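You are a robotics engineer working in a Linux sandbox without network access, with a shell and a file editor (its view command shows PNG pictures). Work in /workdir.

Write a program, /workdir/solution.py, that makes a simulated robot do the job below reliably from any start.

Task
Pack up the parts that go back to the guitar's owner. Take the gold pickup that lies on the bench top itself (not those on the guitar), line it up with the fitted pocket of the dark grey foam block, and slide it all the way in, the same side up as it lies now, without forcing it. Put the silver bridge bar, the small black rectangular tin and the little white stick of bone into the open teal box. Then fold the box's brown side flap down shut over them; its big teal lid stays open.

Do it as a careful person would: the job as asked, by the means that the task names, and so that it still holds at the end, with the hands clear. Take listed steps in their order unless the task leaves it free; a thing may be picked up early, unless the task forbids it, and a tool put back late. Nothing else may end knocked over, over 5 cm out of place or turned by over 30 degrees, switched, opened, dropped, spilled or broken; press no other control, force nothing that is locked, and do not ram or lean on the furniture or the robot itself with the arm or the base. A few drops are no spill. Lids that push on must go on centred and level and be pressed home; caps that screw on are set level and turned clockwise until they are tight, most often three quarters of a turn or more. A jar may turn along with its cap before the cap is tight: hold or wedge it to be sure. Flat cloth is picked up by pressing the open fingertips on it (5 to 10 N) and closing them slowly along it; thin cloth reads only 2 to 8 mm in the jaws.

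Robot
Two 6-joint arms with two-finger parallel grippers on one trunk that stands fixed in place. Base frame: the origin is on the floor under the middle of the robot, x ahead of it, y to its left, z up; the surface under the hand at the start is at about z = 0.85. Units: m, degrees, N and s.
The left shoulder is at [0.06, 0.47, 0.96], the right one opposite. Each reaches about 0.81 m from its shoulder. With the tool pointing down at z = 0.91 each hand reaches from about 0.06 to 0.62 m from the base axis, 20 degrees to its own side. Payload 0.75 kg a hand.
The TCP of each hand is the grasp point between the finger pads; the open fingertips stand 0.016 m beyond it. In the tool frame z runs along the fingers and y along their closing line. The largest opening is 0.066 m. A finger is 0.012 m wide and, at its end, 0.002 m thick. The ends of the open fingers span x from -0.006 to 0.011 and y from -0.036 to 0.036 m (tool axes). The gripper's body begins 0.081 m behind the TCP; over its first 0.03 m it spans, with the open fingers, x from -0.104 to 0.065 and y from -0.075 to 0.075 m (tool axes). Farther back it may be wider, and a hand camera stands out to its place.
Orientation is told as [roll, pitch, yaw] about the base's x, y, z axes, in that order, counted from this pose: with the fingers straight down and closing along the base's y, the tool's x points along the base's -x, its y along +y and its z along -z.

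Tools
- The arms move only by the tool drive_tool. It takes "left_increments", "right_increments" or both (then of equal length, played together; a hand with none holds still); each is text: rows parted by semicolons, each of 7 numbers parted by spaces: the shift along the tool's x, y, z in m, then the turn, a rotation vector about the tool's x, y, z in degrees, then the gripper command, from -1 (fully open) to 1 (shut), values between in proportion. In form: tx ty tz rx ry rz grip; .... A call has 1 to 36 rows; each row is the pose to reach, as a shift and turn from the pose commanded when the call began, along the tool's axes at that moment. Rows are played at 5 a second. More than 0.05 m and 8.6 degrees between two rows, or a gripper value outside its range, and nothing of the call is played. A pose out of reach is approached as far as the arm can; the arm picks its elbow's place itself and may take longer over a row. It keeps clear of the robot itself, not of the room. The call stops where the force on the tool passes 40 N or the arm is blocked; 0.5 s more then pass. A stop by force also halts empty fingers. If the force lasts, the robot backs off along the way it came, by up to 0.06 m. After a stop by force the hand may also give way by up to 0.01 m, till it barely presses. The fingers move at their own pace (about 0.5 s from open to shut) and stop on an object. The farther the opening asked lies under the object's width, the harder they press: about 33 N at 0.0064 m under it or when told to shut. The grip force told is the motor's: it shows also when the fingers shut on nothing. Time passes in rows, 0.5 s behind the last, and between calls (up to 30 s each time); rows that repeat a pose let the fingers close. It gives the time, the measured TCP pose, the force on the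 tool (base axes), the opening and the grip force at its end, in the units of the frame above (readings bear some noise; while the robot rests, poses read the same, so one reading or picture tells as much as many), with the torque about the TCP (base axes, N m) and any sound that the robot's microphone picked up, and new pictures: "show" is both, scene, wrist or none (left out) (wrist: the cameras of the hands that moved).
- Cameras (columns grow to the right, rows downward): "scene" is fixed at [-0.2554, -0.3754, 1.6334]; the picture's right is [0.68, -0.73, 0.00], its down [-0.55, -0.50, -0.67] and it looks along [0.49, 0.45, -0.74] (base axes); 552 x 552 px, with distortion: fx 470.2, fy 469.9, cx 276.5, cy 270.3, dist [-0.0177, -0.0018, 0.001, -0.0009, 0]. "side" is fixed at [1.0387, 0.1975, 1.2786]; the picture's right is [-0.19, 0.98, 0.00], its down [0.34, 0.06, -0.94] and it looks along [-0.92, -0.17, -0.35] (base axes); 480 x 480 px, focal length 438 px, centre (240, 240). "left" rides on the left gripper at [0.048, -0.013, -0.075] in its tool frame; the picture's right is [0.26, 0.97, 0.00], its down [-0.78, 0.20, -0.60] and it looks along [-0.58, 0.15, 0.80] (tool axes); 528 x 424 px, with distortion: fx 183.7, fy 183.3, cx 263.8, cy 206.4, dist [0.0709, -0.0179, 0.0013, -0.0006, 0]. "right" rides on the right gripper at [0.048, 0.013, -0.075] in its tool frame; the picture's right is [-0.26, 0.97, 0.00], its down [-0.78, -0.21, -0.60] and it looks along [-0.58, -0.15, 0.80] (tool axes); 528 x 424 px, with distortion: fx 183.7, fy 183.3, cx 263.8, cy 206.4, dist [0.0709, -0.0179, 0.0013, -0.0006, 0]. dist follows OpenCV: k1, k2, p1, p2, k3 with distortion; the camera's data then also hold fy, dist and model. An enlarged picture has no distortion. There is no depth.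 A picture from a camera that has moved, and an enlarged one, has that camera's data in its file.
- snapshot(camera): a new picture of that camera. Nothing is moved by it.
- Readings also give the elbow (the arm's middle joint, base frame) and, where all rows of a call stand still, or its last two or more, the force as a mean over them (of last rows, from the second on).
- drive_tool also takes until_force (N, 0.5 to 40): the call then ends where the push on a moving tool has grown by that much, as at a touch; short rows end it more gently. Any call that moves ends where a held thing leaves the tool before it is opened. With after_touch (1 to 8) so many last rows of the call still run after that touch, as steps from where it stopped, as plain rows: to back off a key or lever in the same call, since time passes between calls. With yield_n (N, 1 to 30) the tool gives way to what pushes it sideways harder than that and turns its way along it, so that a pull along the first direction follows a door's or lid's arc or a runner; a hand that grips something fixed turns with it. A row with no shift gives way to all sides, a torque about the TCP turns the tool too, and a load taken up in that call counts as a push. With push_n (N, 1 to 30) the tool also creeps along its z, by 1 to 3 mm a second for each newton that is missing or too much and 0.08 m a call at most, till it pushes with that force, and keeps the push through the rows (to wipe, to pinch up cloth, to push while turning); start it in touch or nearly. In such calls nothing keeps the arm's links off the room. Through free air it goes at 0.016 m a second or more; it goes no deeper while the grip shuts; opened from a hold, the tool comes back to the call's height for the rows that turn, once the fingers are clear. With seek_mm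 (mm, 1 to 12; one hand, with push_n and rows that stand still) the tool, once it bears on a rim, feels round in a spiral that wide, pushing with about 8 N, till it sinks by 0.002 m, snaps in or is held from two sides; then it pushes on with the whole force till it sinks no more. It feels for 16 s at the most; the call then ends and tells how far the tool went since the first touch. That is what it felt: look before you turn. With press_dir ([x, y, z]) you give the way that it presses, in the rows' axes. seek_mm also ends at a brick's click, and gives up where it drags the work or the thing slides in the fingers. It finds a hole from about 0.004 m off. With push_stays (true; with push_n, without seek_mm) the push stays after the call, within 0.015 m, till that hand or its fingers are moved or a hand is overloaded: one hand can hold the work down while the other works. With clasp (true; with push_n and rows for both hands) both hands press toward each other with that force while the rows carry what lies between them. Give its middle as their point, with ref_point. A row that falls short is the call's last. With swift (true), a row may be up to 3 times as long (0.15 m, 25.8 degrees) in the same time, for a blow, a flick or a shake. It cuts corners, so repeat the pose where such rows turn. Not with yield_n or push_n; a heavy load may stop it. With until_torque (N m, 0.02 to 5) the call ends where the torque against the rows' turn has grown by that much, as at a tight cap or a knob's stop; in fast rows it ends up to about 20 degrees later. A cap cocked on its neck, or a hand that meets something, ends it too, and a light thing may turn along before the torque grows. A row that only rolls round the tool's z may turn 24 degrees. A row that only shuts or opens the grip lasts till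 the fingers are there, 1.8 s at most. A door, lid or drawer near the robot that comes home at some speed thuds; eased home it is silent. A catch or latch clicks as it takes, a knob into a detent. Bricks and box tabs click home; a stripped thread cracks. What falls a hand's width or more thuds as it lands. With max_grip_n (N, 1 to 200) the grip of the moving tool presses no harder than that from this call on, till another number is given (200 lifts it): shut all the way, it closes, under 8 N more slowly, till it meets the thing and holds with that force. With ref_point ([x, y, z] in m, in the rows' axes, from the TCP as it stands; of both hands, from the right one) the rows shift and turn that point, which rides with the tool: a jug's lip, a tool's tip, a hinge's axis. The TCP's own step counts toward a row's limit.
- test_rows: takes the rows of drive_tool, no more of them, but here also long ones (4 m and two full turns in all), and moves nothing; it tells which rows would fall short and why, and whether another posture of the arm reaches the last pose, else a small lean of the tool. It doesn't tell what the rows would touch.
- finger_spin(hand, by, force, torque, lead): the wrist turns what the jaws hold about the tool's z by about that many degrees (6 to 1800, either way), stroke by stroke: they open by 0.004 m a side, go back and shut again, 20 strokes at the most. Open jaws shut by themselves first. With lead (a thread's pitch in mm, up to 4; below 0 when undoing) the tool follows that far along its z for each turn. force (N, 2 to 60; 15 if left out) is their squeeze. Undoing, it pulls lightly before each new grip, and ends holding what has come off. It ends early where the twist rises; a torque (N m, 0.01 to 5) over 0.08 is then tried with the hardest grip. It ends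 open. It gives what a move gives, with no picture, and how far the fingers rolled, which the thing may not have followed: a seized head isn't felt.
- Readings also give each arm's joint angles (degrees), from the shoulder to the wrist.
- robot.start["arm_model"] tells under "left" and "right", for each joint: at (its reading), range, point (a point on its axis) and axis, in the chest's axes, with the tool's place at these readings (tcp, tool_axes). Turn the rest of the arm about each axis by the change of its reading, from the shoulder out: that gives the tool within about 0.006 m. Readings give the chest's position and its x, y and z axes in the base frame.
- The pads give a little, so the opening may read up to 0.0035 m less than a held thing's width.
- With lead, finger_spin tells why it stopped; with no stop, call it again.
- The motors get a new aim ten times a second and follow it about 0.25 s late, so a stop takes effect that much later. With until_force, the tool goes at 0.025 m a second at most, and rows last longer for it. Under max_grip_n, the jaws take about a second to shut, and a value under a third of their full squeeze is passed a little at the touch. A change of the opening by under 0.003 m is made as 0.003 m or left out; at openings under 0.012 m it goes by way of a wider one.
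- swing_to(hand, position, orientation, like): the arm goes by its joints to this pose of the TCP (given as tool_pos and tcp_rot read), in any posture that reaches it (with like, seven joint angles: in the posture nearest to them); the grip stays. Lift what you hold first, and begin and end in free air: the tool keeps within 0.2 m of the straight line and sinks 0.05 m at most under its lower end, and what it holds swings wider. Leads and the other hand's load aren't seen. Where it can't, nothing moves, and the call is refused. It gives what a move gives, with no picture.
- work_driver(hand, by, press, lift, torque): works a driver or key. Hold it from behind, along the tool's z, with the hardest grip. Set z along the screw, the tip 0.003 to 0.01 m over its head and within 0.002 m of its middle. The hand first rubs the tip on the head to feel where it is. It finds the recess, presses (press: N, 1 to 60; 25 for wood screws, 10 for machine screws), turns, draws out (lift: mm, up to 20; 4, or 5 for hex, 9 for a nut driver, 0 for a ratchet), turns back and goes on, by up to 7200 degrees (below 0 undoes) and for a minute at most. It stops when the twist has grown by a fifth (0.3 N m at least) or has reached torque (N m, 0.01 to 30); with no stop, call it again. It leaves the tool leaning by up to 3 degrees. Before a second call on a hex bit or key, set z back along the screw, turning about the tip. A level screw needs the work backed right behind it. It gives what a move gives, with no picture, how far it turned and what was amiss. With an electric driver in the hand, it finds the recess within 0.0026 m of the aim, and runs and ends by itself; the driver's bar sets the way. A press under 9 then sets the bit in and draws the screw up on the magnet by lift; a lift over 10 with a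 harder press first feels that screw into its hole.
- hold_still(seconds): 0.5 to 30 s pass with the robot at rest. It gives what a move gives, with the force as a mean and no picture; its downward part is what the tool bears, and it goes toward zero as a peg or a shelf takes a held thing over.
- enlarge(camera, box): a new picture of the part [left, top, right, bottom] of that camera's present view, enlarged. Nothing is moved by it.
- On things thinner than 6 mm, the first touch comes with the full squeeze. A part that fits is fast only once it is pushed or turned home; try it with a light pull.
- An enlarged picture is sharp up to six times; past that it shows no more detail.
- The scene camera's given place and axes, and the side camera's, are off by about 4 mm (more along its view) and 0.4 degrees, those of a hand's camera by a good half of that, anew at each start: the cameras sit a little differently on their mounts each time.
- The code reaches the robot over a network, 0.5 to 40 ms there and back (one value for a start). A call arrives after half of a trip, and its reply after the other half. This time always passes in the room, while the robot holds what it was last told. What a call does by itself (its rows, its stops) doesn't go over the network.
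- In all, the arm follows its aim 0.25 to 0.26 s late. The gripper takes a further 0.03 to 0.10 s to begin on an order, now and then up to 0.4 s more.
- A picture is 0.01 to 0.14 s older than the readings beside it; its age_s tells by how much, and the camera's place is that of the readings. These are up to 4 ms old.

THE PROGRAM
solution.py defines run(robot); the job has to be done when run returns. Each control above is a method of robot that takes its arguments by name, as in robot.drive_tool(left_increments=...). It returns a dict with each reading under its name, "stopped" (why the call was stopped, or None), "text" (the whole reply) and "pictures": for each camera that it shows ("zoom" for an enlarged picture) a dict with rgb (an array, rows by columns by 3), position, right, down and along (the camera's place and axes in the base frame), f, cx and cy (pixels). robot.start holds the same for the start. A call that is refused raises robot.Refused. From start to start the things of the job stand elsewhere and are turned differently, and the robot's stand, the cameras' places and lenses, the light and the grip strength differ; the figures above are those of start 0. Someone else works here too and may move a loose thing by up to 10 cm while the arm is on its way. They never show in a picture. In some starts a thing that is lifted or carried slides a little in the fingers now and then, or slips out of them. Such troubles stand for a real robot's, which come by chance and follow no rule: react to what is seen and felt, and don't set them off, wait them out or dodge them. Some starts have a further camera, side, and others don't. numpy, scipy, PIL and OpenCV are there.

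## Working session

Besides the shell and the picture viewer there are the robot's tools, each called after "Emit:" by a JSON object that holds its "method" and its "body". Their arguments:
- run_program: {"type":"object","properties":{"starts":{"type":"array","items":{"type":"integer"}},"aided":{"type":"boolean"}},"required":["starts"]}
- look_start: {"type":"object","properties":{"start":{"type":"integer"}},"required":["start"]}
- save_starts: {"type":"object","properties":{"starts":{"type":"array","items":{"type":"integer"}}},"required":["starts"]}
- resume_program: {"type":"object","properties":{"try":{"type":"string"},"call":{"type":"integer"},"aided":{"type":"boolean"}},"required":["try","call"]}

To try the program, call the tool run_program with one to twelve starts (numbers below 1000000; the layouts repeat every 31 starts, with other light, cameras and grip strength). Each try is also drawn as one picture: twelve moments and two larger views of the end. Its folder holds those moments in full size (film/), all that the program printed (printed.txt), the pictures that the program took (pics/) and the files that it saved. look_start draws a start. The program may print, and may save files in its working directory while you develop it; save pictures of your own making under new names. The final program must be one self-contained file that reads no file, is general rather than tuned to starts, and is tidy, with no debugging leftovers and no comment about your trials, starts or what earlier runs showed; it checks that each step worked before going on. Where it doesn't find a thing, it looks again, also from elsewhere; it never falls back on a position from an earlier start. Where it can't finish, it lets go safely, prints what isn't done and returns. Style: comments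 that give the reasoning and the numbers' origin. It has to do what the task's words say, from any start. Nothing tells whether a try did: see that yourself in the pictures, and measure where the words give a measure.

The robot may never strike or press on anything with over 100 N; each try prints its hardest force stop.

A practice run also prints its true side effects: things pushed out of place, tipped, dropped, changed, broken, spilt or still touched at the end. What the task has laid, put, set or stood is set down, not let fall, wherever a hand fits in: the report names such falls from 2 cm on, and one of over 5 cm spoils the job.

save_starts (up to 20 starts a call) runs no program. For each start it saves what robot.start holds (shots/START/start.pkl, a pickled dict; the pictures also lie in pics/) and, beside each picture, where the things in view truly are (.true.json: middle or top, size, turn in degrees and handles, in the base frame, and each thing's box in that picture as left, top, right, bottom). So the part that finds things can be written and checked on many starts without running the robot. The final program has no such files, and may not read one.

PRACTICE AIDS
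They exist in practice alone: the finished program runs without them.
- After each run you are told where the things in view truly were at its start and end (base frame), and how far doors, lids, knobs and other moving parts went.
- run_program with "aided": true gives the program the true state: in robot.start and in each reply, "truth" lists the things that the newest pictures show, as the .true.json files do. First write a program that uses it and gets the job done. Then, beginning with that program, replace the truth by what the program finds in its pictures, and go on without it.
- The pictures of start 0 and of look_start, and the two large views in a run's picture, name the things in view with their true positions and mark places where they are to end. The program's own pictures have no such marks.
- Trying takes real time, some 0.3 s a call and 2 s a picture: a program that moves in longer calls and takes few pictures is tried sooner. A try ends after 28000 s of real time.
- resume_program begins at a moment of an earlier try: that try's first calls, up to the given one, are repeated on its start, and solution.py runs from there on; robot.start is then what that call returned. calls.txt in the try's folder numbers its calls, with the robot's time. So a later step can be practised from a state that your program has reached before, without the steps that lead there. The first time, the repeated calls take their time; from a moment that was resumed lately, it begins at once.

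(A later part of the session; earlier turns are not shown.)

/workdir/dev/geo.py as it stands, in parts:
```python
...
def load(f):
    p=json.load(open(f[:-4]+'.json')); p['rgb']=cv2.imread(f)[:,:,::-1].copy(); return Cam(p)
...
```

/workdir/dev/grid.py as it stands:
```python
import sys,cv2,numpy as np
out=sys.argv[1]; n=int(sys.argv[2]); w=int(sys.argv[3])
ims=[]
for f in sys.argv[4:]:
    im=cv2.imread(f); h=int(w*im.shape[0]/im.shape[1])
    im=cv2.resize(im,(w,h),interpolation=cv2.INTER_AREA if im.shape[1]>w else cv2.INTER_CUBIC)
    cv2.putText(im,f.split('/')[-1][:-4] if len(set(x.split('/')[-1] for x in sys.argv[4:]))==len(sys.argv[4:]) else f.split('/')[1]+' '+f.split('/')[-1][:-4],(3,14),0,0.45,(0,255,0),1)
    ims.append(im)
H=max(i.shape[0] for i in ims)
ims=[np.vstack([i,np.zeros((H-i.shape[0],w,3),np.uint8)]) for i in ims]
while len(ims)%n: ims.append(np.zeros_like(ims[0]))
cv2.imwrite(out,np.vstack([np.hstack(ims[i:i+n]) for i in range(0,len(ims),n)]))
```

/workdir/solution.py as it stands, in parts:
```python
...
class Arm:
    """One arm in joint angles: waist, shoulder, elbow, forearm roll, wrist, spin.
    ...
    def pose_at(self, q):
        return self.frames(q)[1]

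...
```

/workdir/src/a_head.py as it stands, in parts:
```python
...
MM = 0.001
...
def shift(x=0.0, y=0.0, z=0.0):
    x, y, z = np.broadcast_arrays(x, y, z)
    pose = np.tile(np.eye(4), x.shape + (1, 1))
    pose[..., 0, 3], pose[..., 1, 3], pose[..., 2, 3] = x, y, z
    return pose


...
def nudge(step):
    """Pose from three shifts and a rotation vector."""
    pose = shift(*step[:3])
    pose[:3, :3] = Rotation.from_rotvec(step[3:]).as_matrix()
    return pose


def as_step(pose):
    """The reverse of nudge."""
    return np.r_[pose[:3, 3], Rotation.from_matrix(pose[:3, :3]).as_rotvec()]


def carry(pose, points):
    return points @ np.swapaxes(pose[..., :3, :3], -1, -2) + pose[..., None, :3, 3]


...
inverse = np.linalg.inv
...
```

View /workdir/tmp/a.png

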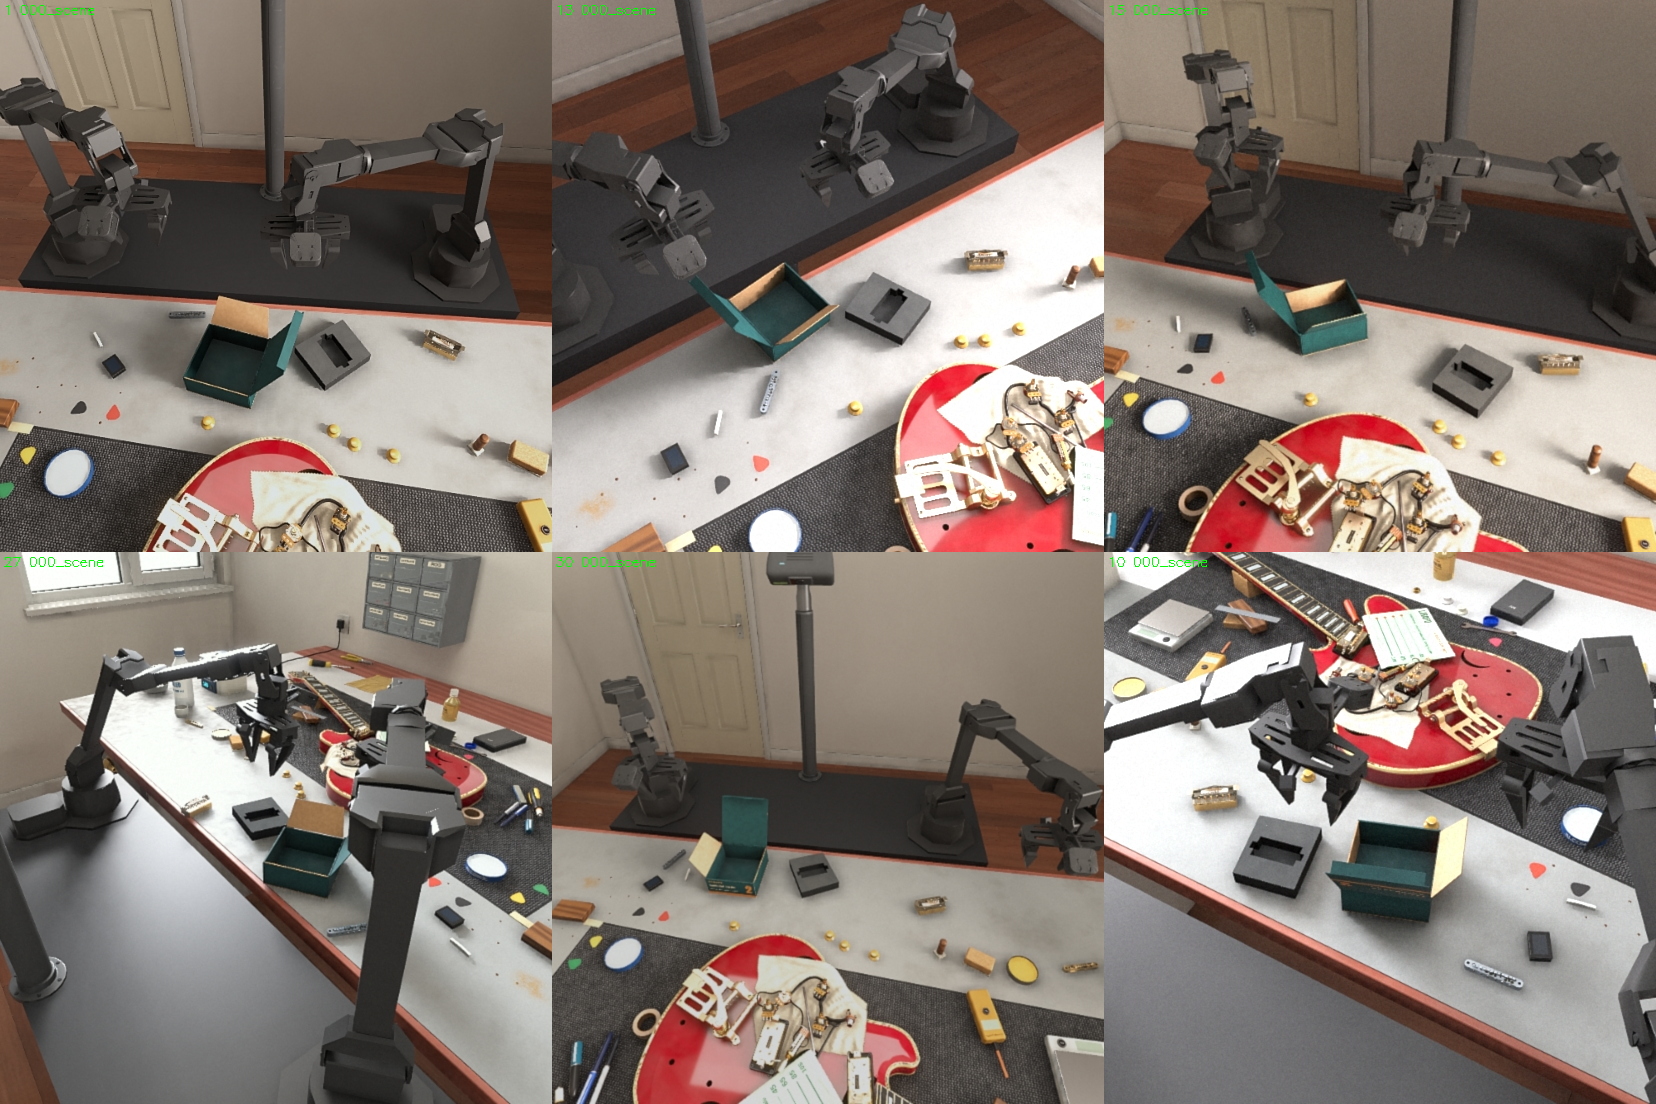

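```bash
cd /workdir; cat > dev/plot.py <<'E'
import numpy as np,cv2
def plot(panels,out,W=1300,H=130):
    ims=[]
    for series in panels:
        im=np.full((H,W,3),255,np.uint8); lo=min(s.min() for s in series); hi=max(s.max() for s in series)+1e-9
        for s,c in zip(series,[(0,0,0),(0,0,255),(255,0,0),(0,160,0)]):
            p=np.c_[np.linspace(40,W-5,len(s)),H-5-(s-lo)/(hi-lo)*(H-10)]
            cv2.polylines(im,[(p*16).astype(np.int32)],False,c,1,cv2.LINE_AA,4)
        cv2.putText(im,f'{hi:.2f}',(0,12),0,.4,(0,0,0)); cv2.putText(im,f'{lo:.2f}',(0,H-3),0,.4,(0,0,0)); im[-1]=128; ims.append(im)
    cv2.imwrite(out,np.vstack(ims))
E
python3 - <<'E'
import pickle,numpy as np,sys
sys.path.insert(0,'dev'); from plot import plot
DEG=np.pi/180
L=pickle.load(open('runs/008_start2/log.pkl','rb')); L=L[-186:]
C=np.array([l[1] for l in L]); M=np.array([l[2] for l in L]); 
plot([[(C[:,j]-C[0,j])/DEG,(M[:,j]-M[0,j])/DEG] for j in range(6)],'tmp/a.png')
E
```

```text
(no output)
```

View /workdir/tmp/a.png

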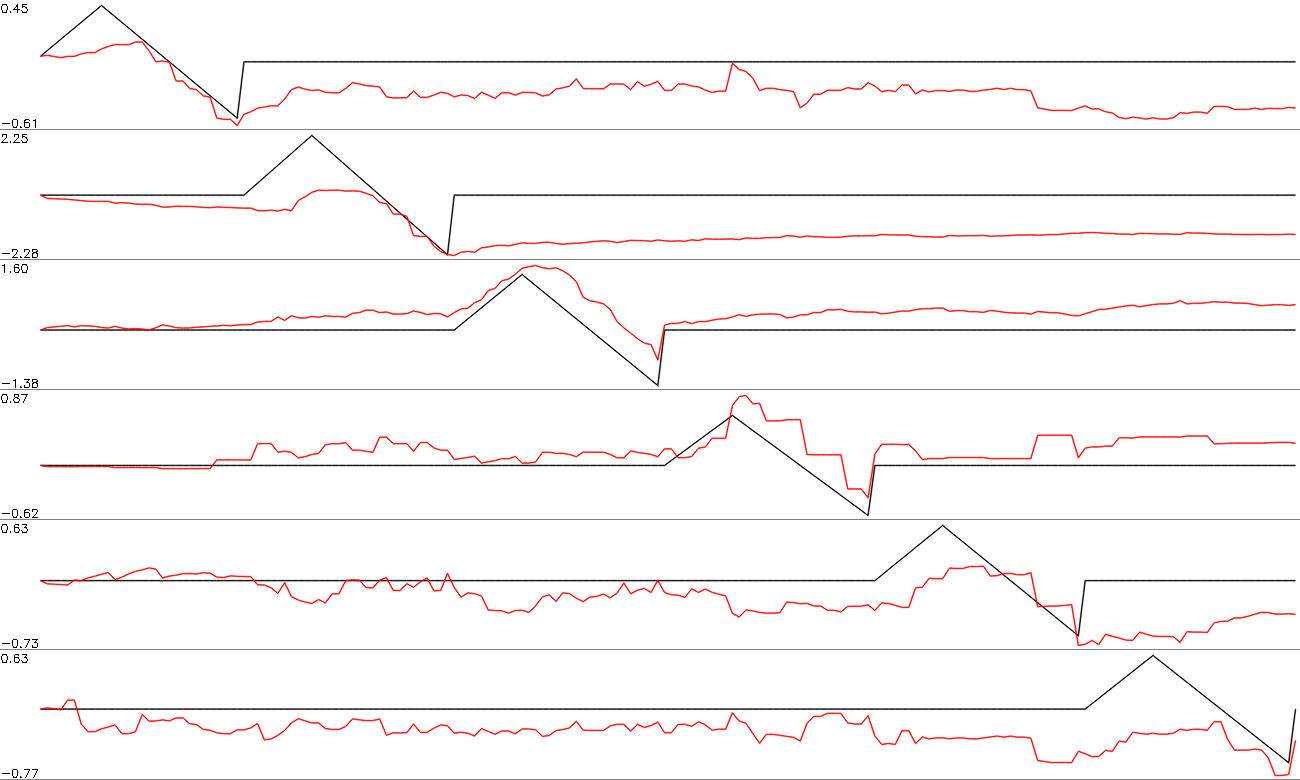

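```bash
cd /workdir; python3 - <<'E'
import pickle,numpy as np,sys
sys.path.insert(0,'dev'); from plot import plot
exec(open('/workdir/solution.py').read())
class R: start=pickle.load(open('/workdir/shots/2/start.pkl','rb'))
A=Arm(R,'left'); L=pickle.load(open('runs/008_start2/log.pkl','rb')); L=L[-186:]
C=A.pose_at(np.array([l[1] for l in L])); M=A.pose_at(np.array([l[2] for l in L]))
def ser(C): return np.c_[(C[:,:3,3]-C[0,:3,3])*1000,Rotation.from_matrix(C[:,:3,:3]@C[0,:3,:3].T).as_rotvec(degrees=True)]
c,m=ser(C),ser(M)
plot([[c[:,j],m[:,j]] for j in range(6)],'tmp/a.png')
np.set_printoptions(suppress=True,linewidth=200,precision=2)
print(np.c_[c,m][93:126])
E
```

```text
[[-0.08 -0.09  0.    0.04 -0.04 -0.07 -0.6  -1.2  10.4  -1.05 -1.4  -0.11]
 [ 0.06  0.05  0.01  0.08 -0.08 -0.1  -0.6  -1.2  10.3  -1.11 -1.32 -0.11]
 [ 0.19  0.2   0.01  0.13 -0.12 -0.12 -0.7  -1.1  10.2  -1.11 -1.32 -0.11]
 [ 0.33  0.34  0.01  0.17 -0.16 -0.15 -0.8  -1.1  10.1  -1.03 -1.26 -0.11]
 [ 0.47  0.49  0.02  0.21 -0.2  -0.17 -0.7  -0.8  10.   -0.97 -1.33 -0.21]
 [ 0.61  0.63  0.02  0.25 -0.24 -0.2  -0.9  -0.8   9.6  -0.89 -1.27 -0.21]
 [ 0.74  0.77  0.02  0.29 -0.28 -0.22 -0.8  -0.6   9.5  -0.83 -1.35 -0.21]
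 [ 0.88  0.92  0.03  0.34 -0.32 -0.24 -0.8  -0.5   9.4  -0.83 -1.35 -0.21]
 [ 1.02  1.06  0.03  0.38 -0.35 -0.27 -0.8  -0.5   9.3  -0.83 -1.35 -0.21]
 [ 1.16  1.2   0.04  0.42 -0.39 -0.29  1.5   1.3   9.1  -0.65 -1.72 -0.32]
 [ 1.02  1.06  0.03  0.38 -0.35 -0.27  1.4   1.4   9.   -0.59 -1.79 -0.32]
 [ 0.88  0.92  0.03  0.34 -0.32 -0.24  1.3   1.4   8.8  -0.51 -1.73 -0.32]
 [ 0.74  0.77  0.02  0.29 -0.28 -0.22  0.7   1.    8.7  -0.57 -1.65 -0.21]
 [ 0.61  0.63  0.02  0.25 -0.24 -0.2   0.2   0.5   8.6  -0.57 -1.65 -0.21]
 [ 0.47  0.49  0.02  0.21 -0.2  -0.17 -0.2   0.1   8.4  -0.7  -1.5  -0.21]
 [ 0.33  0.34  0.01  0.17 -0.16 -0.15 -0.2   0.1   8.4  -0.7  -1.5  -0.21]
 [ 0.19  0.2   0.01  0.13 -0.12 -0.12 -0.2  -0.    8.4  -0.7  -1.5  -0.21]
 [ 0.06  0.05  0.01  0.08 -0.08 -0.1  -0.2  -0.    8.4  -0.63 -1.43 -0.21]
 [-0.08 -0.09  0.    0.04 -0.04 -0.07 -0.3  -0.    8.4  -0.63 -1.43 -0.21]
 [-0.22 -0.24  0.    0.    0.   -0.05 -1.1  -0.5   8.4  -0.63 -1.43 -0.31]
 [-0.36 -0.38 -0.   -0.04  0.04 -0.03 -1.9  -1.3   8.1  -0.88 -1.13 -0.31]
 [-0.49 -0.52 -0.   -0.08  0.08 -0.   -1.7  -0.8   8.   -0.88 -1.13 -0.31]
 [-0.63 -0.67 -0.01 -0.13  0.12  0.02 -1.7  -0.8   8.   -0.88 -1.13 -0.31]
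 [-0.77 -0.81 -0.01 -0.17  0.16  0.05 -1.7  -0.5   7.8  -0.88 -1.13 -0.31]
 [-0.9  -0.96 -0.01 -0.21  0.2   0.07 -1.7  -0.5   7.8  -0.88 -1.13 -0.31]
 [-1.04 -1.1  -0.01 -0.25  0.24  0.1  -1.7  -0.5   7.7  -0.88 -1.13 -0.31]
 [-1.18 -1.25 -0.01 -0.29  0.28  0.12 -2.5  -1.4   7.7  -1.14 -0.82 -0.  ]
 [-1.31 -1.39 -0.02 -0.34  0.32  0.14 -2.5  -1.5   7.7  -1.14 -0.82 -0.  ]
 [-1.45 -1.54 -0.02 -0.38  0.35  0.17 -2.5  -1.5   7.7  -1.14 -0.82 -0.  ]
 [-1.59 -1.68 -0.02 -0.42  0.39  0.19 -2.5  -1.5   7.7  -1.2  -0.75 -0.  ]
 [-0.22 -0.24  0.    0.    0.   -0.05 -1.3  -0.5   7.7  -0.88 -1.13 -0.01]
 [-0.38 -0.09 -0.    0.04  0.05 -0.05 -1.3  -0.4   7.6  -0.74 -1.14 -0.01]
 [-0.53  0.06 -0.01  0.09  0.09 -0.05 -1.3  -0.3   7.6  -0.74 -1.14 -0.01]]
```

View /workdir/tmp/a.png

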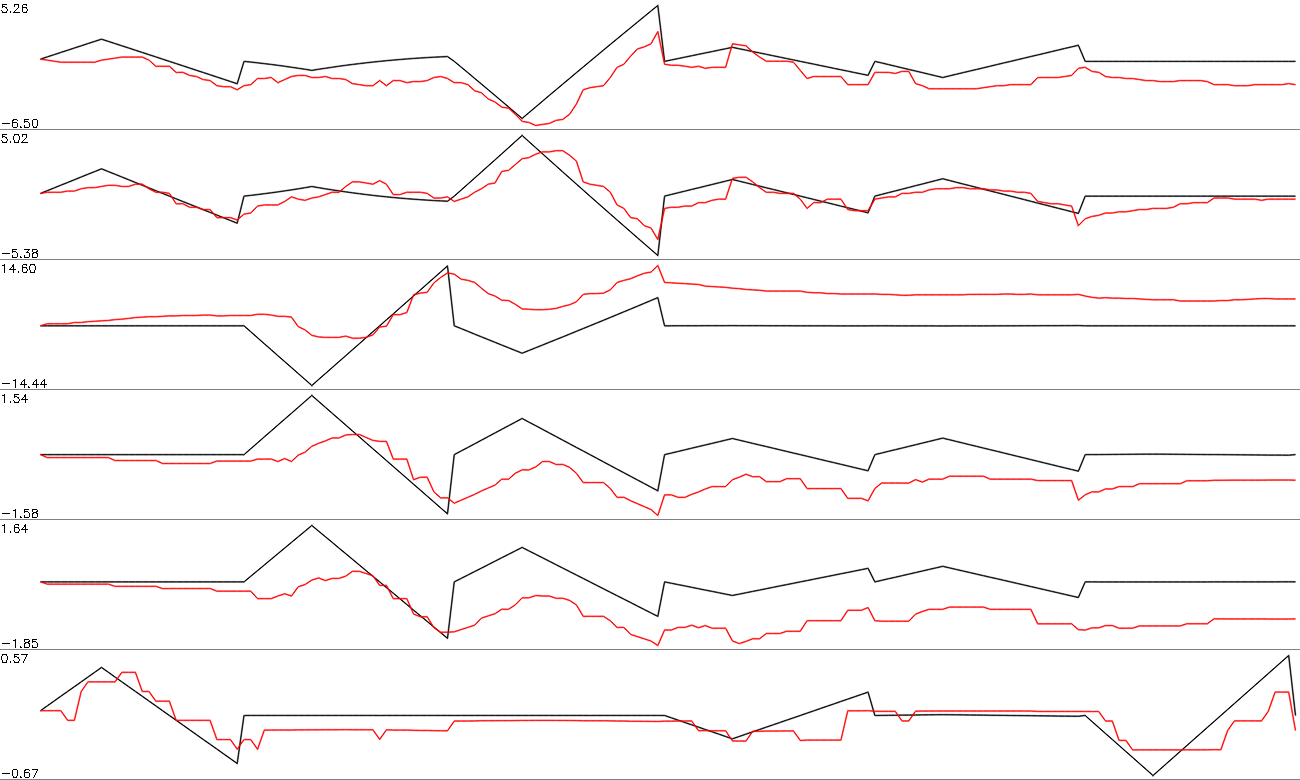

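```bash
cd /workdir; Q=runs/006_start7/pics; python3 dev/grid.py tmp/a.png 3 528 $Q/009_zoom.png $Q/010_zoom.png $Q/013_zoom.png $Q/015_zoom.png $Q/017_zoom.png $Q/022_zoom.png; cat $Q/011_right.json $Q/013_zoom.json; cat $Q/000_right.json; cat dev/t7.py
```

```text
{"position": [0.4109, -0.0565, 1.1757], "right": [0.9902, -0.1393, -0.0017], "down": [-0.111, -0.7957, 0.5955], "along": [-0.0843, -0.5895, -0.8034], "f": 183.7, "cx": 263.8, "cy": 206.4, "fy": 183.3, "dist": [0.0709, -0.0179, 0.0013, -0.0006, 0], "model": "radial", "age_s": 0.043}{"position": [0.4109, -0.0565, 1.1757], "right": [0.9902, -0.1394, -0.0018], "down": [-0.111, -0.7957, 0.5955], "along": [-0.0844, -0.5895, -0.8034], "f": 304.8, "cx": 275.2, "cy": 349.6, "age_s": 0.02}{"position": [0.2755, -0.2535, 1.1433], "right": [0.2549, 0.967, -0.0086], "down": [0.7806, -0.2005, 0.592], "along": [0.5707, -0.1576, -0.8059], "f": 183.7, "cx": 263.8, "cy": 206.4, "fy": 183.3, "dist": [0.0709, -0.0179, 0.0013, -0.0006, 0], "model": "radial", "age_s": 0.021}from ba import *
np.set_printoptions(suppress=True,linewidth=200,precision=2)
def pb(s,eo=False):
    a,b,h,x0,x1,m,H,a0,b0=s; c=.003
    E=[]
    for sg in(-1,1):
        E+=[((-a+c,sg*b,h),(a-c,sg*b,h)),((-a+c,sg*b0,0.0005),(a-c,sg*b0,0.0005)),((sg*a0,-b+c,.0005),(sg*a0,b-c,.0005)),((sg*a,-b+c,h),(sg*a,-.009,h)),((sg*a,b-c,h),(sg*a,.009,h))]
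        E+=[((sg*x1,-m,H),(sg*x1,m,H)),((sg*x0,-m,H),(sg*x1,-m,H)),((sg*x0,m,H),(sg*x1,m,H)),((sg*x0,-m,H),(sg*x0,m,H))]
    if eo: return E
    xy=[(-a+.0005,-b+.0005),(a-.0005,-b+.0005),(a-.0005,b-.0005),(-a+.0005,b-.0005)]; top=ring(xy,h); bot=ring(xy,0)
    Q=[[top[i],top[(i+1)%4],bot[(i+1)%4],bot[i]] for i in range(4)]+[top]
    Q+=[ring([(sg*x0,-m),(sg*x1,-m),(sg*x1,m),(sg*x0,m)],H) for sg in(-1,1)]
    Q+=[ring([(-.036,-.008),(0,-.014),(.036,-.008),(.036,.008),(0,.014),(-.036,.008)],.027)]
    return Model(E,Q,0.0015)
log=pickle.load(open('runs/005_start26/log.pkl','rb')); V=[]
sh=np.array([35,18.5,17,33.5,42.5,6,29.3,35,18.5])/1000; M=pb(sh)
c=np.array([.408,.362,.85]); R=rz(-57+4.9)
for tag,side,p,Rc,o in log:
    if tag=='puz':
        cam=Cam(o['pictures']['zoom']); t=coarse(cam,M,R,c,.016,.0004); V.append((cam,R,t))
sig=np.ones(9)*.003; sig[4]=1e-6; sig[6]=1e-6;sig[7:]=.0002
sh,V,rr,W,M=bundle(pb,sh,V,[12,10,8,6,5,4,3,2,2],sig)
for cam,R2,t in V: print(Rot.from_matrix(rz(-57)@R2.T).as_rotvec(degrees=True),t*1000)
```

View /workdir/tmp/a.png

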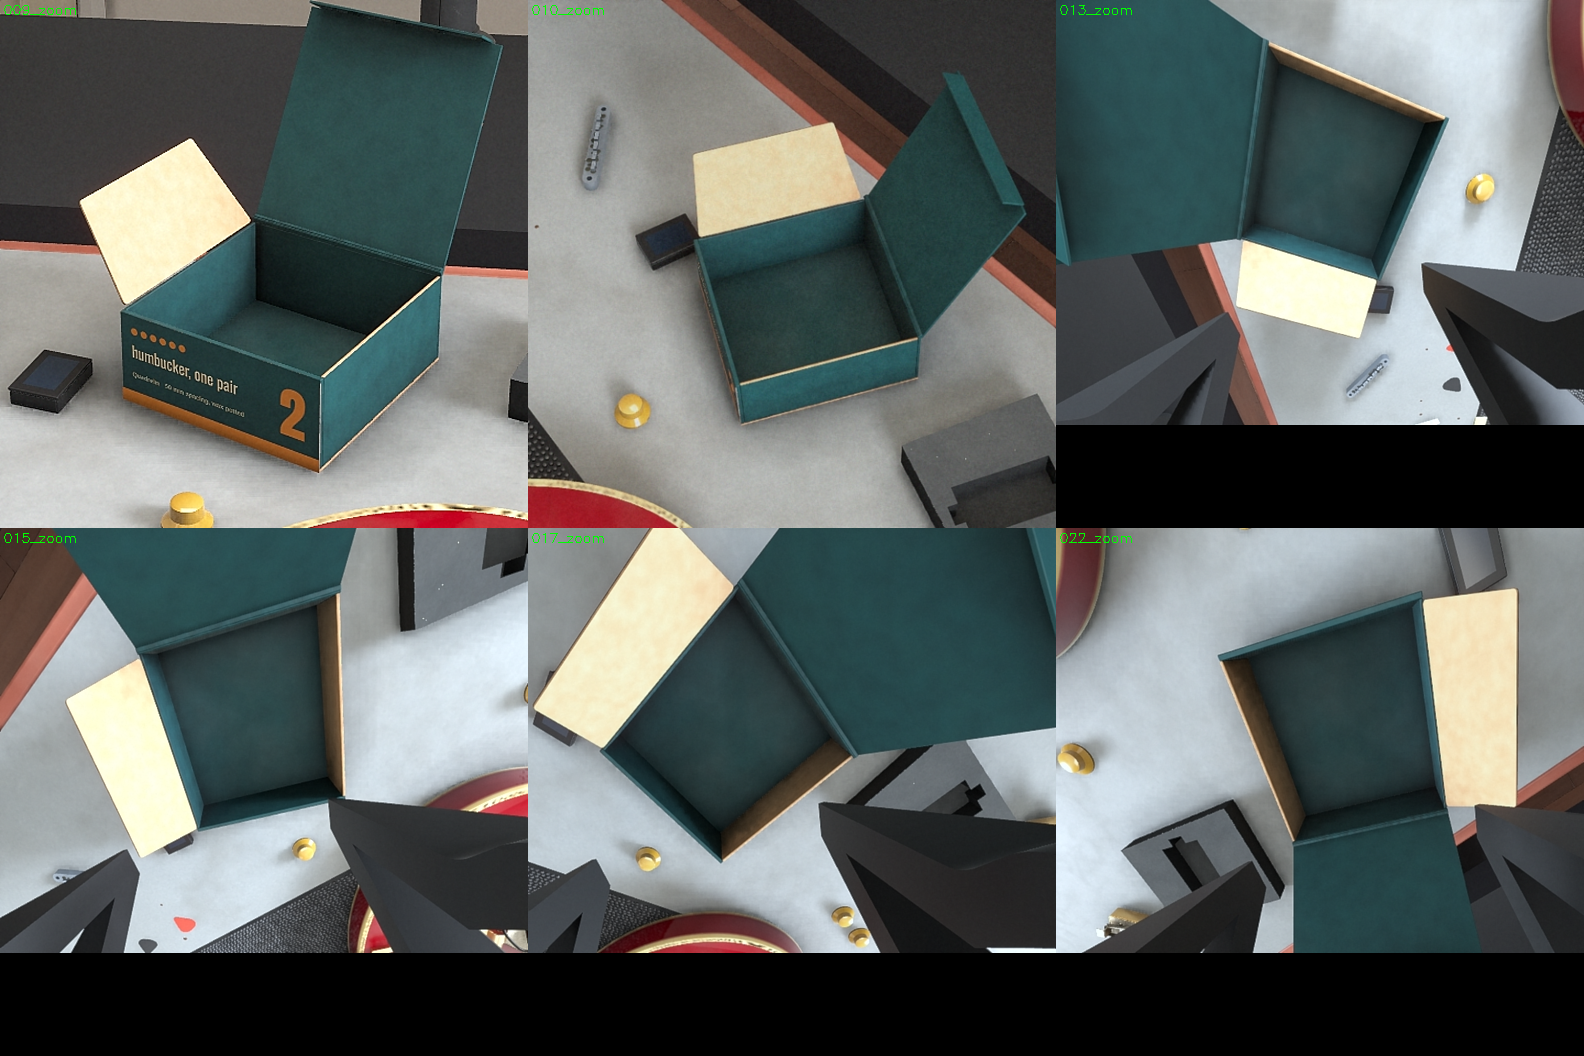

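```bash
cd /workdir; cat > src/c_view.py <<'E'


# ----------------------------------------------------------------------------
# Pictures, and fitting the edges of a known shape to them
# ----------------------------------------------------------------------------

def camera_pose(picture):
    pose = shift(*picture["position"])
    axes = np.array([picture["right"], picture["down"], picture["along"]], float).T
    pose[:3, :3] = Rotation.from_matrix(axes).as_matrix()
    return pose


class View:
    """An enlarged picture, which is a plain pinhole one, with its camera's pose."""

    def __init__(self, picture, pose):
        self.image = cv2.GaussianBlur(picture["rgb"].astype(np.float32), (0, 0), 0.8)
        self.size = np.array(self.image.shape[1::-1])
        self.focal, self.centre = picture["f"], np.array([picture["cx"], picture["cy"]])
        self.pose = pose
        self.free = np.ones(self.image.shape[:2], np.uint8)  # 0 where something is in the way

    def pixels(self, points):
        local = (points - self.pose[:3, 3]) @ self.pose[:3, :3]
        return local[..., :2] / np.maximum(local[..., 2:], MM) * self.focal + self.centre

    def scale(self, point):
        """Pixels per metre at that point."""
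        return self.focal / max((point - self.pose[:3, 3]) @ self.pose[:3, 2], 0.02)

    def hide(self, points):
        hull = cv2.convexHull(np.clip(self.pixels(points), -20000, 20000).astype(np.int32))
        cv2.fillConvexPoly(self.free, hull, 0)

    def shows(self, pixels):
        return look_up(self.free, pixels) & (np.abs(pixels - self.size / 2) < self.size / 2 - 3).all(-1)


def look_up(image, pixels):
    column, row = np.moveaxis((pixels + 0.5).astype(np.int32), -1, 0)
    return image[np.clip(row, 0, image.shape[0] - 1), np.clip(column, 0, image.shape[1] - 1)]


def ring(outline, z):
    return np.array([(x, y, z) for x, y in outline], float)


def rectangle(length, width, corner=0.0):
    """Counter-clockwise outline with its corners cut off."""
    a, b, c = length / 2, width / 2, corner
    half = [(a, c - b), (a, b - c), (a - c, b), (c - a, b)] if c else [(a, -b), (a, b)]
    return np.vstack([half, -np.array(half)])


def sides(corners):
    return list(zip(corners, np.roll(corners, -1, 0)))


def prism(outline, low, high):
    """The faces of an upright prism."""
    top, foot = ring(outline, high), ring(outline, low)
    return [top] + [np.array([a, b, d, c]) for (a, b), (c, d) in zip(sides(top), sides(foot))]


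class Shape:
    """Points along a thing's edges, and the faces that may hide them. Given in mm.

    With contour, only edges against the background count; their lines must run
    counter-clockwise. That keeps the many inner edges of small parts out of the fit.
    """

    def __init__(self, lines, faces=(), spacing=2.0, contour=False, gold=False):
        points, tangents = [], []
        for a, b in lines:
            length = np.linalg.norm(np.subtract(b, a))
            count = round(length / spacing)
            points += list(np.linspace(a, b, 2 * count + 1)[1::2] * MM)
            tangents += [np.subtract(b, a) / length] * count
        self.points, self.tangents = np.array(points), np.array(tangents)
        self.outward = np.cross(self.tangents, [0, 0, 1])
        self.triangles = np.array([(face[0], b, c) for face in faces for b, c in
                                   zip(face[1:], face[2:])], float).reshape(-1, 3, 3) * MM
        self.contour, self.gold = contour, gold

    def first_hit(self, eye, points):
        """Where each ray from eye meets a face first; 1 is at its point (Moeller-Trumbore)."""
        a, b, c = np.moveaxis(self.triangles, 1, 0)
        rays, across = points - eye, np.cross(eye - a, b - a)
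        det = rays @ np.cross(c - a, b - a).T + 1e-30
        u, v = rays @ np.cross(c - a, eye - a).T / det, rays @ across.T / det
        far = ((c - a) * across).sum(-1) / det
        return np.where((u >= 0) & (v >= 0) & (u + v <= 1) & (far > 0), far, np.inf).min(1, initial=np.inf)

    def seen_from(self, eye):
        if self.contour:
            return np.isinf(self.first_hit(eye, self.points + 0.7 * MM * self.outward))
        return self.first_hit(eye, self.points) > 1 - 2 * MM / np.linalg.norm(eye)


def find_edges(view, shape, pose, reach):
    """Search across each visible model edge, reach metres each way, for the picture's edge.

    Gives the model points, the edge normals and edge pixels, and how clear each edge is.
    """
    seen = shape.seen_from((inverse(pose) @ view.pose)[:3, 3])
    seen &= view.shows(view.pixels(carry(pose, shape.points))) > 0
    points = shape.points[seen]
    if not len(points):
        return points, np.zeros((0, 2)), np.zeros((0, 2)), np.zeros(0)
    at, along, out = (view.pixels(carry(pose, points + 0.1 * MM * d))
                      for d in (0, shape.tangents[seen], shape.outward[seen]))
    along = (along - at) / (np.linalg.norm(along - at, axis=1, keepdims=True) + 1e-9)
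    normal = along[:, ::-1] * [1, -1]
    normal *= np.where(((out - at) * normal).sum(1, keepdims=True) > 0, -1, 1)  # points inward
    span = np.clip(np.ceil(reach * view.scale(pose[:3, 3])), 2, 60)
    steps = np.arange(-span - 1, span + 1.1, 0.5)
    line = at[:, None] + normal[:, None] * steps[:, None]
    profile = np.mean([cv2.remap(view.image, (line + side * along[:, None]).astype(np.float32), None,
                                 cv2.INTER_LINEAR, borderMode=cv2.BORDER_REPLICATE)
                       for side in (-2, 0, 2)], 0)
    if shape.gold:  # the first rise of red over blue, coming from the grey background
        warmth = profile[..., :1] - profile[..., 2:]
        profile = np.minimum(np.maximum.accumulate(warmth - warmth[:, :1], 1), 30)
    slope = np.sqrt(((profile[:, 2:] - profile[:, :-2]) ** 2).mean(-1))  # grey levels a pixel
    steps, rows = steps[1:-1], np.arange(len(points))
    best = (np.minimum(slope, 25) * np.exp(-(steps / span) ** 2)).argmax(1).clip(1, len(steps) - 2)
    for _ in range(3):  # the bias toward near edges has shifted the peak: climb back
        best = (best - 1 + np.argmax([slope[rows, best + k] for k in (-1, 0, 1)], 0)).clip(1, len(steps) - 2)
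    left, peak, right = (slope[rows, best + k] for k in (-1, 0, 1))
    offset = steps[best] + np.clip(0.25 * (right - left) / (np.abs(2 * peak - left - right) + 1e-6), -0.25, 0.25)
    return points, normal, at + normal * offset[:, None], np.clip((peak - 1.5) / 3, 0, 1)


class Sighting:
    """A shape fitted to a view, starting from a guess that is trusted to within doubt.

    doubt: standard deviations of three shifts and three turns in the shape's own axes.
    Leaves pose, its covariance, and support: the share of edge points that were found.
    """

    def __init__(self, view, shape, guess, doubt, reach):
        self.view, self.pose = view, guess
        prior = np.diag(1 / np.square(doubt))
        for span in np.geomspace(reach, 0.6 * MM, 7):
            points, normal, found, weight = find_edges(view, shape, self.pose, span)
            scale = view.scale(self.pose[:3, 3])
            noise = max(0.5, 0.2 * span * scale)
            for _ in range(4):  # Gauss-Newton steps with Cauchy weights
                to_camera = inverse(view.pose) @ self.pose
                x, y, z = carry(to_camera, points).T
                miss = ((found - view.pixels(carry(self.pose, points))) * normal).sum(1)
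                pull = np.c_[normal, -(normal[:, 0] * x + normal[:, 1] * y) / z]
                pull = pull * (view.focal / z)[:, None] @ to_camera[:3, :3]
                jacobian = np.c_[pull, np.cross(points, pull)]
                # Neighbouring points share their errors: about five count as one.
                weighted = jacobian.T * weight / (noise ** 2 + miss ** 2) / 5
                self.covariance = inverse(weighted @ jacobian + prior)
                self.pose = self.pose @ nudge(self.covariance @ (
                    weighted @ miss - prior @ as_step(inverse(guess) @ self.pose)))
        self.points = points
        self.found = (np.abs(miss) < max(1.0, 0.4 * MM * scale)) & (weight > 0.3)
        self.support = self.found.sum() / max(len(points), 0.2 * len(shape.points))
E
cat > dev/dv.py <<'E'
import sys,pickle,json,glob
def src(*names): return ''.join(open(f).read() for n in names for f in sorted(glob.glob(f'/workdir/src/{n}_*.py')))
exec(src('a','b','c'))
np.set_printoptions(suppress=True,linewidth=200,precision=2)
def pinhole(p,z=2.5,box=None):
    K=np.array([[p['f'],0,p['cx']],[0,p.get('fy',p['f']),p['cy']],[0,0,1]]); H,W=p['rgb'].shape[:2]; l,t,r,b=box or (0,0,W,H)
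    K2=np.array([[p['f']*z,0,(p['cx']-l)*z],[0,p['f']*z,(p['cy']-t)*z],[0,0,1]])
    m=cv2.initUndistortRectifyMap(K,np.array(p.get('dist',[0]*5),float),None,K2,(int((r-l)*z),int((b-t)*z)),cv2.CV_32FC1)
    return dict(p,rgb=cv2.remap(p['rgb'],*m,cv2.INTER_CUBIC),f=K2[0,0],cx=K2[0,2],cy=K2[1,2])
def draw(s,out=None,z=1,text=''):
    v=s.view; im=np.clip(v.image[:,:,::-1]*np.where(v.free[...,None],1,.7)+np.where(v.free[...,None],0,[40,0,40]),0,255).astype(np.uint8)
    im=cv2.resize(im,None,fx=z,fy=z,interpolation=cv2.INTER_CUBIC)
    for p,g in zip(v.pixels(carry(s.pose,s.points)),s.found): cv2.circle(im,tuple(int(((a+.5)*z-.5)*16) for a in p),20,(0,255,0) if g else (0,0,255),-1,cv2.LINE_AA,4)
    cv2.putText(im,f'{text} {s.support:.2f}',(3,30),0,.6,(255,255,0),2)
    if out: cv2.imwrite(out,im)
    return im
def tile(ims,n,w,out):
    ims=[cv2.resize(i,(w,int(w*i.shape[0]/i.shape[1])),interpolation=cv2.INTER_AREA) for i in ims]; H=max(i.shape[0] for i in ims)
    ims=[np.vstack([i,np.zeros((H-i.shape[0],w,3),np.uint8)]) for i in ims]
    while len(ims)%n: ims.append(np.zeros_like(ims[0]))
    cv2.imwrite(out,np.vstack([np.hstack(ims[i:i+n]) for i in range(0,len(ims),n)]))
def ba(build,par,sig,views,poses,doubt,reaches,guesses=None,verbose=True):
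    """alternate: linearised joint solve of shape parameters and poses"""
    par=np.array(par,float); par0=par.copy(); n=len(par); guesses=guesses or list(poses); poses=list(poses)
    for reach in reaches:
        S=build(par); dP=[]
        for k in range(n):
            for eps in (1e-4,-1e-4):
                p=par.copy(); p[k]+=eps; S2=build(p)
                if len(S2.points)==len(S.points): dP.append((S2.points-S.points)/eps); break
        dP=np.array(dP); Hs=np.diag(1/np.square(sig)); gs=-Hs@(par-par0); keep=[]
        for v,T,G in zip(views,poses,guesses):
            pts,nr,fd,w=find_edges(v,S,T,reach); idx=[int(np.argmin(np.abs(S.points-p).sum(1))) for p in pts]
            C=inverse(v.pose)@T; x,y,z=carry(C,pts).T; miss=((fd-v.pixels(carry(T,pts)))*nr).sum(1)
            pull=np.c_[nr,-(nr[:,0]*x+nr[:,1]*y)/z]*(v.focal/z)[:,None]@C[:3,:3]; J=np.c_[pull,np.cross(pts,pull)]; K=(dP[:,idx]*pull).sum(-1).T
            W=w/(max(.5,.25*reach*v.scale(T[:3,3]))**2+miss**2)/5; P=np.diag(1/np.square(doubt))
            A=inverse(J.T*W@J+P); B=J.T*W@K; g=J.T*W@miss-P@as_step(inverse(G)@T)
            Hs=Hs+K.T*W@K-B.T@A@B; gs=gs+K.T*W@miss-B.T@A@g; keep.append((A,B,g))
        d=np.linalg.solve(Hs,gs); par=par+d; poses=[T@nudge(A@(g-B@d)) for T,(A,B,g) in zip(poses,keep)]
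    if verbose: print(par,'\n+-',np.sqrt(np.diag(inverse(Hs))))
    return par,poses
E
cat > dev/f1.py <<'E'
from dv import *
def finger_lines(p,w=33.05):
    L=[]
    for sg,(xn,zn,xf,zf,xb,xu) in ((1,p[:6]),(-1,p[6:])):
        near=np.array([xn,sg*w,zn]); far=np.array([xf,sg*w,zf]); base=np.array([xb,sg*(w+3.5),-19]); bul=np.array([xu,sg*(w+3.5),-19])
        L+=[(near,far),(far+(base-far)*.1,base),(near+(bul-near)*.08,bul)]
    return L
def build(p): return Shape(finger_lines(p),spacing=1.5)
p0=[6.4,15.8,-2.9,14.3,-11.5,14.5]*2
V=[];tag=[]
for st in range(40):
    S=pickle.load(open(f'shots/{st}/start.pkl','rb'))
    class R: start=S
    for side in('left','right'):
        A=Arm(R,side); pic=pinhole(S['pictures'][side],2,(110,110,420,300)); M=inverse(A.read)@camera_pose(pic)
        if st<2: print(side,M)
        if side=='right':
            F=np.diag([1,-1,1,1.]); M=F@M@np.diag([-1,1,1,1.]); pic=dict(pic,rgb=pic['rgb'][:,::-1].copy(),cx=pic['rgb'].shape[1]-1-pic['cx'])
        V.append(View(pic,M)); tag.append((st,side))
d=[2.5*MM]*3+[1e-5]*3; par=p0
for it in range(3):
    S=[Sighting(v,build(par),np.eye(4),d,8*MM) for v in V]; good=[k for k,s in enumerate(S) if s.support>(.35,.6,.75)[it]]
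    par,P=ba(build,par,[3]*12,[V[k] for k in good],[S[k].pose for k in good],d,np.array([2,2,1.5,1,1,.7,.7,.7])*MM,[np.eye(4)]*len(good))
    T=np.array([p[:3,3] for p in P])/MM; print(len(good),T.mean(0),T.std(0))
for t,s in zip(tag,S):
    if t[0] in(19,22,25,26): print(t,-s.pose[:3,3]/MM,s.support)
tile([draw(s) for s in S[:16]],4,400,'tmp/a.png')
E
PYTHONPATH=dev python3 dev/f1.py
```

```text
Traceback (most recent call last):
  File "/workdir/dev/f1.py", line 1, in <module>
    from dv import *
  File "/workdir/dev/dv.py", line 3, in <module>
    exec(src('a','b','c'))
    ~~~~^^^^^^^^^^^^^^^^^^
  File "<string>", line 2, in <module>
ModuleNotFoundError: No module named 'cv2'
```

View /workdir/tmp/a.png

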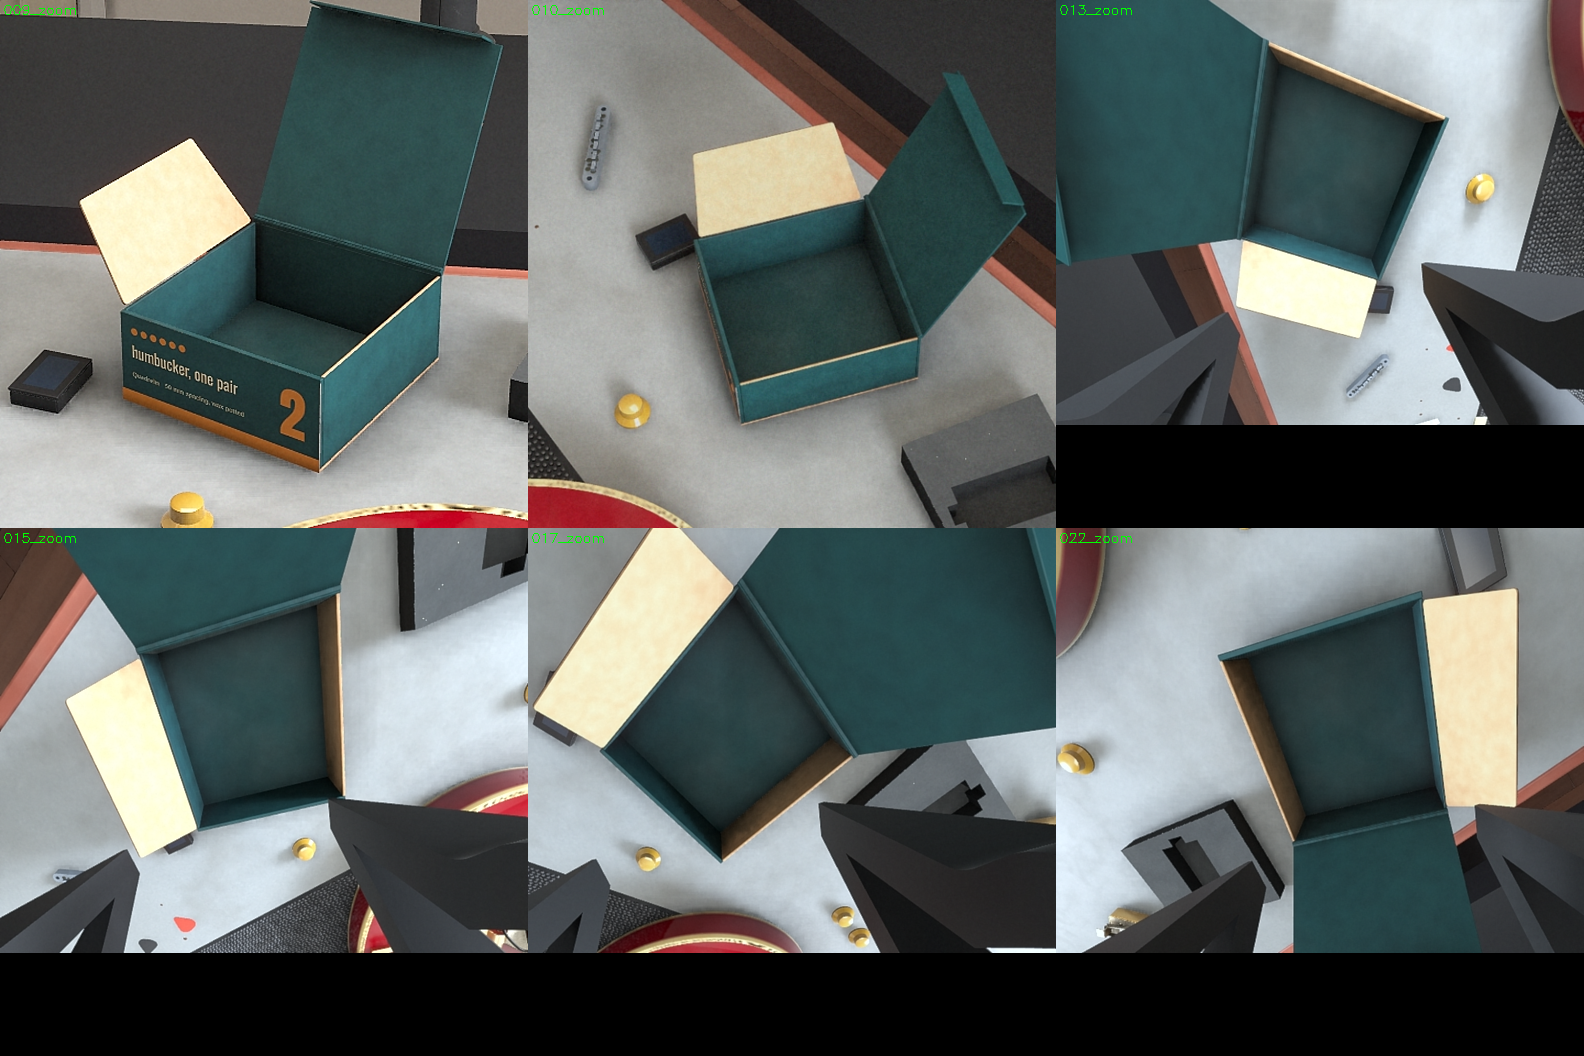

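```bash
cd /workdir; rm tmp/a.png; python3 dev/f1.py
```

```text
left [[ 0.26 -0.77 -0.58  0.05]
 [ 0.97  0.21  0.15 -0.01]
 [-0.   -0.6   0.8  -0.08]
 [ 0.    0.    0.    1.  ]]
right [[-0.26 -0.78 -0.58  0.05]
 [ 0.97 -0.2  -0.15  0.01]
 [ 0.   -0.6   0.8  -0.08]
 [ 0.    0.    0.    1.  ]]
left [[ 0.26 -0.78 -0.58  0.05]
 [ 0.97  0.2   0.15 -0.01]
 [-0.   -0.6   0.8  -0.07]
 [ 0.    0.    0.    1.  ]]
right [[-0.26 -0.78 -0.58  0.05]
 [ 0.97 -0.21 -0.15  0.01]
 [-0.   -0.6   0.8  -0.08]
 [ 0.    0.    0.    1.  ]]
[  8.66  16.49  -1.66  16.46 -14.4   18.59  11.33  10.16   1.51  10.61 -10.71  16.5 ] 
+- [0.35 0.5  0.37 0.5  0.42 0.32 0.45 0.85 0.51 0.86 0.57 0.34]
63 [ 0.19  0.14 -0.07] [1.76 1.58 3.25]
[  8.32  17.65  -2.1   17.61 -15.07  18.64  11.63   9.69   1.87  10.19 -10.37  16.66] 
+- [0.31 0.45 0.33 0.45 0.38 0.29 0.41 0.8  0.48 0.81 0.53 0.3 ]
80 [-0.    0.54 -0.01] [1.79 1.51 2.47]
[  8.25  17.9   -2.18  17.88 -15.19  18.65  11.49  10.08   1.73  10.61 -10.56  16.63] 
+- [0.33 0.47 0.35 0.47 0.4  0.31 0.43 0.83 0.5  0.84 0.56 0.32]
69 [-0.01  0.71 -0.  ] [1.85 1.36 2.31]
(19, 'left') [ 3.41  0.57 -3.59] 1.0
(19, 'right') [ 0.2  -3.19 -3.45] 0.9587628865979382
(22, 'left') [-1.7   0.14  0.61] 1.0
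(22, 'right') [-2.31  0.03  0.63] 0.6701030927835051
(25, 'left') [-2.12 -0.86  2.66] 0.9381443298969072
(25, 'right') [-1.71 -0.7   1.68] 0.9690721649484536
(26, 'left') [-0.19 -1.08 -1.86] 0.9278350515463918
(26, 'right') [ 2.27 -0.21 -2.59] 0.8762886597938144
```

```bash
cd /workdir; python3 - <<'E'
s=open('dev/f1.py').read()
s=s.replace("""    for sg,(xn,zn,xf,zf,xb,xu) in ((1,p[:6]),(-1,p[6:])):""","""    xn,xf,xb,xu,yb,yu,w=p[:7]; zn=zf=16
    for sg in (1,-1):""").replace("sg*(w+3.5),-19]); bul","sg*(w+yb),-19]); bul").replace("sg*(w+3.5),-19])\n","sg*(w+yu),-19])\n").replace("p0=[6.4,15.8,-2.9,14.3,-11.5,14.5]*2","p0=[9.05,-1.2,-12,17.5,3.5,3.5,33.2]").replace("[3]*12","[3]*6+[.5]").replace("if st<2: print(side,M)","pass")
open('dev/f1.py','w').write(s)
E
python3 dev/f1.py
```

```text
[  8.98  -1.26 -13.58  19.24   3.31   1.73  33.41] 
+- [0.3  0.31 0.34 0.3  0.08 0.22 0.1 ]
80 [ 0.   -0.61 -0.07] [1.85 1.63 2.51]
[  9.08  -1.33 -13.49  15.45   3.23  17.45  33.36] 
+- [0.3  0.31 0.34 0.31 0.08 0.3  0.1 ]
80 [-0.03 -0.51 -0.05] [1.78 1.45 2.37]
[  9.12  -1.25 -13.32  15.05   3.17  19.    33.03] 
+- [0.32 0.34 0.37 0.33 0.08 0.29 0.11]
68 [-0.   -0.18 -0.04] [1.92 1.3  2.28]
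(19, 'left') [ 3.54  1.62 -3.02] 0.7735849056603774
(19, 'right') [ 0.2  -2.17 -3.92] 0.9433962264150944
(22, 'left') [-1.73  1.23  0.62] 0.9150943396226415
(22, 'right') [-2.46  1.19  0.53] 0.6320754716981132
(25, 'left') [-2.16  0.27  2.48] 0.9433962264150944
(25, 'right') [-1.8   0.45  1.45] 0.9905660377358491
(26, 'left') [-0.22  0.03 -1.79] 0.839622641509434
(26, 'right') [ 2.32  0.85 -2.44] 0.9339622641509434
```

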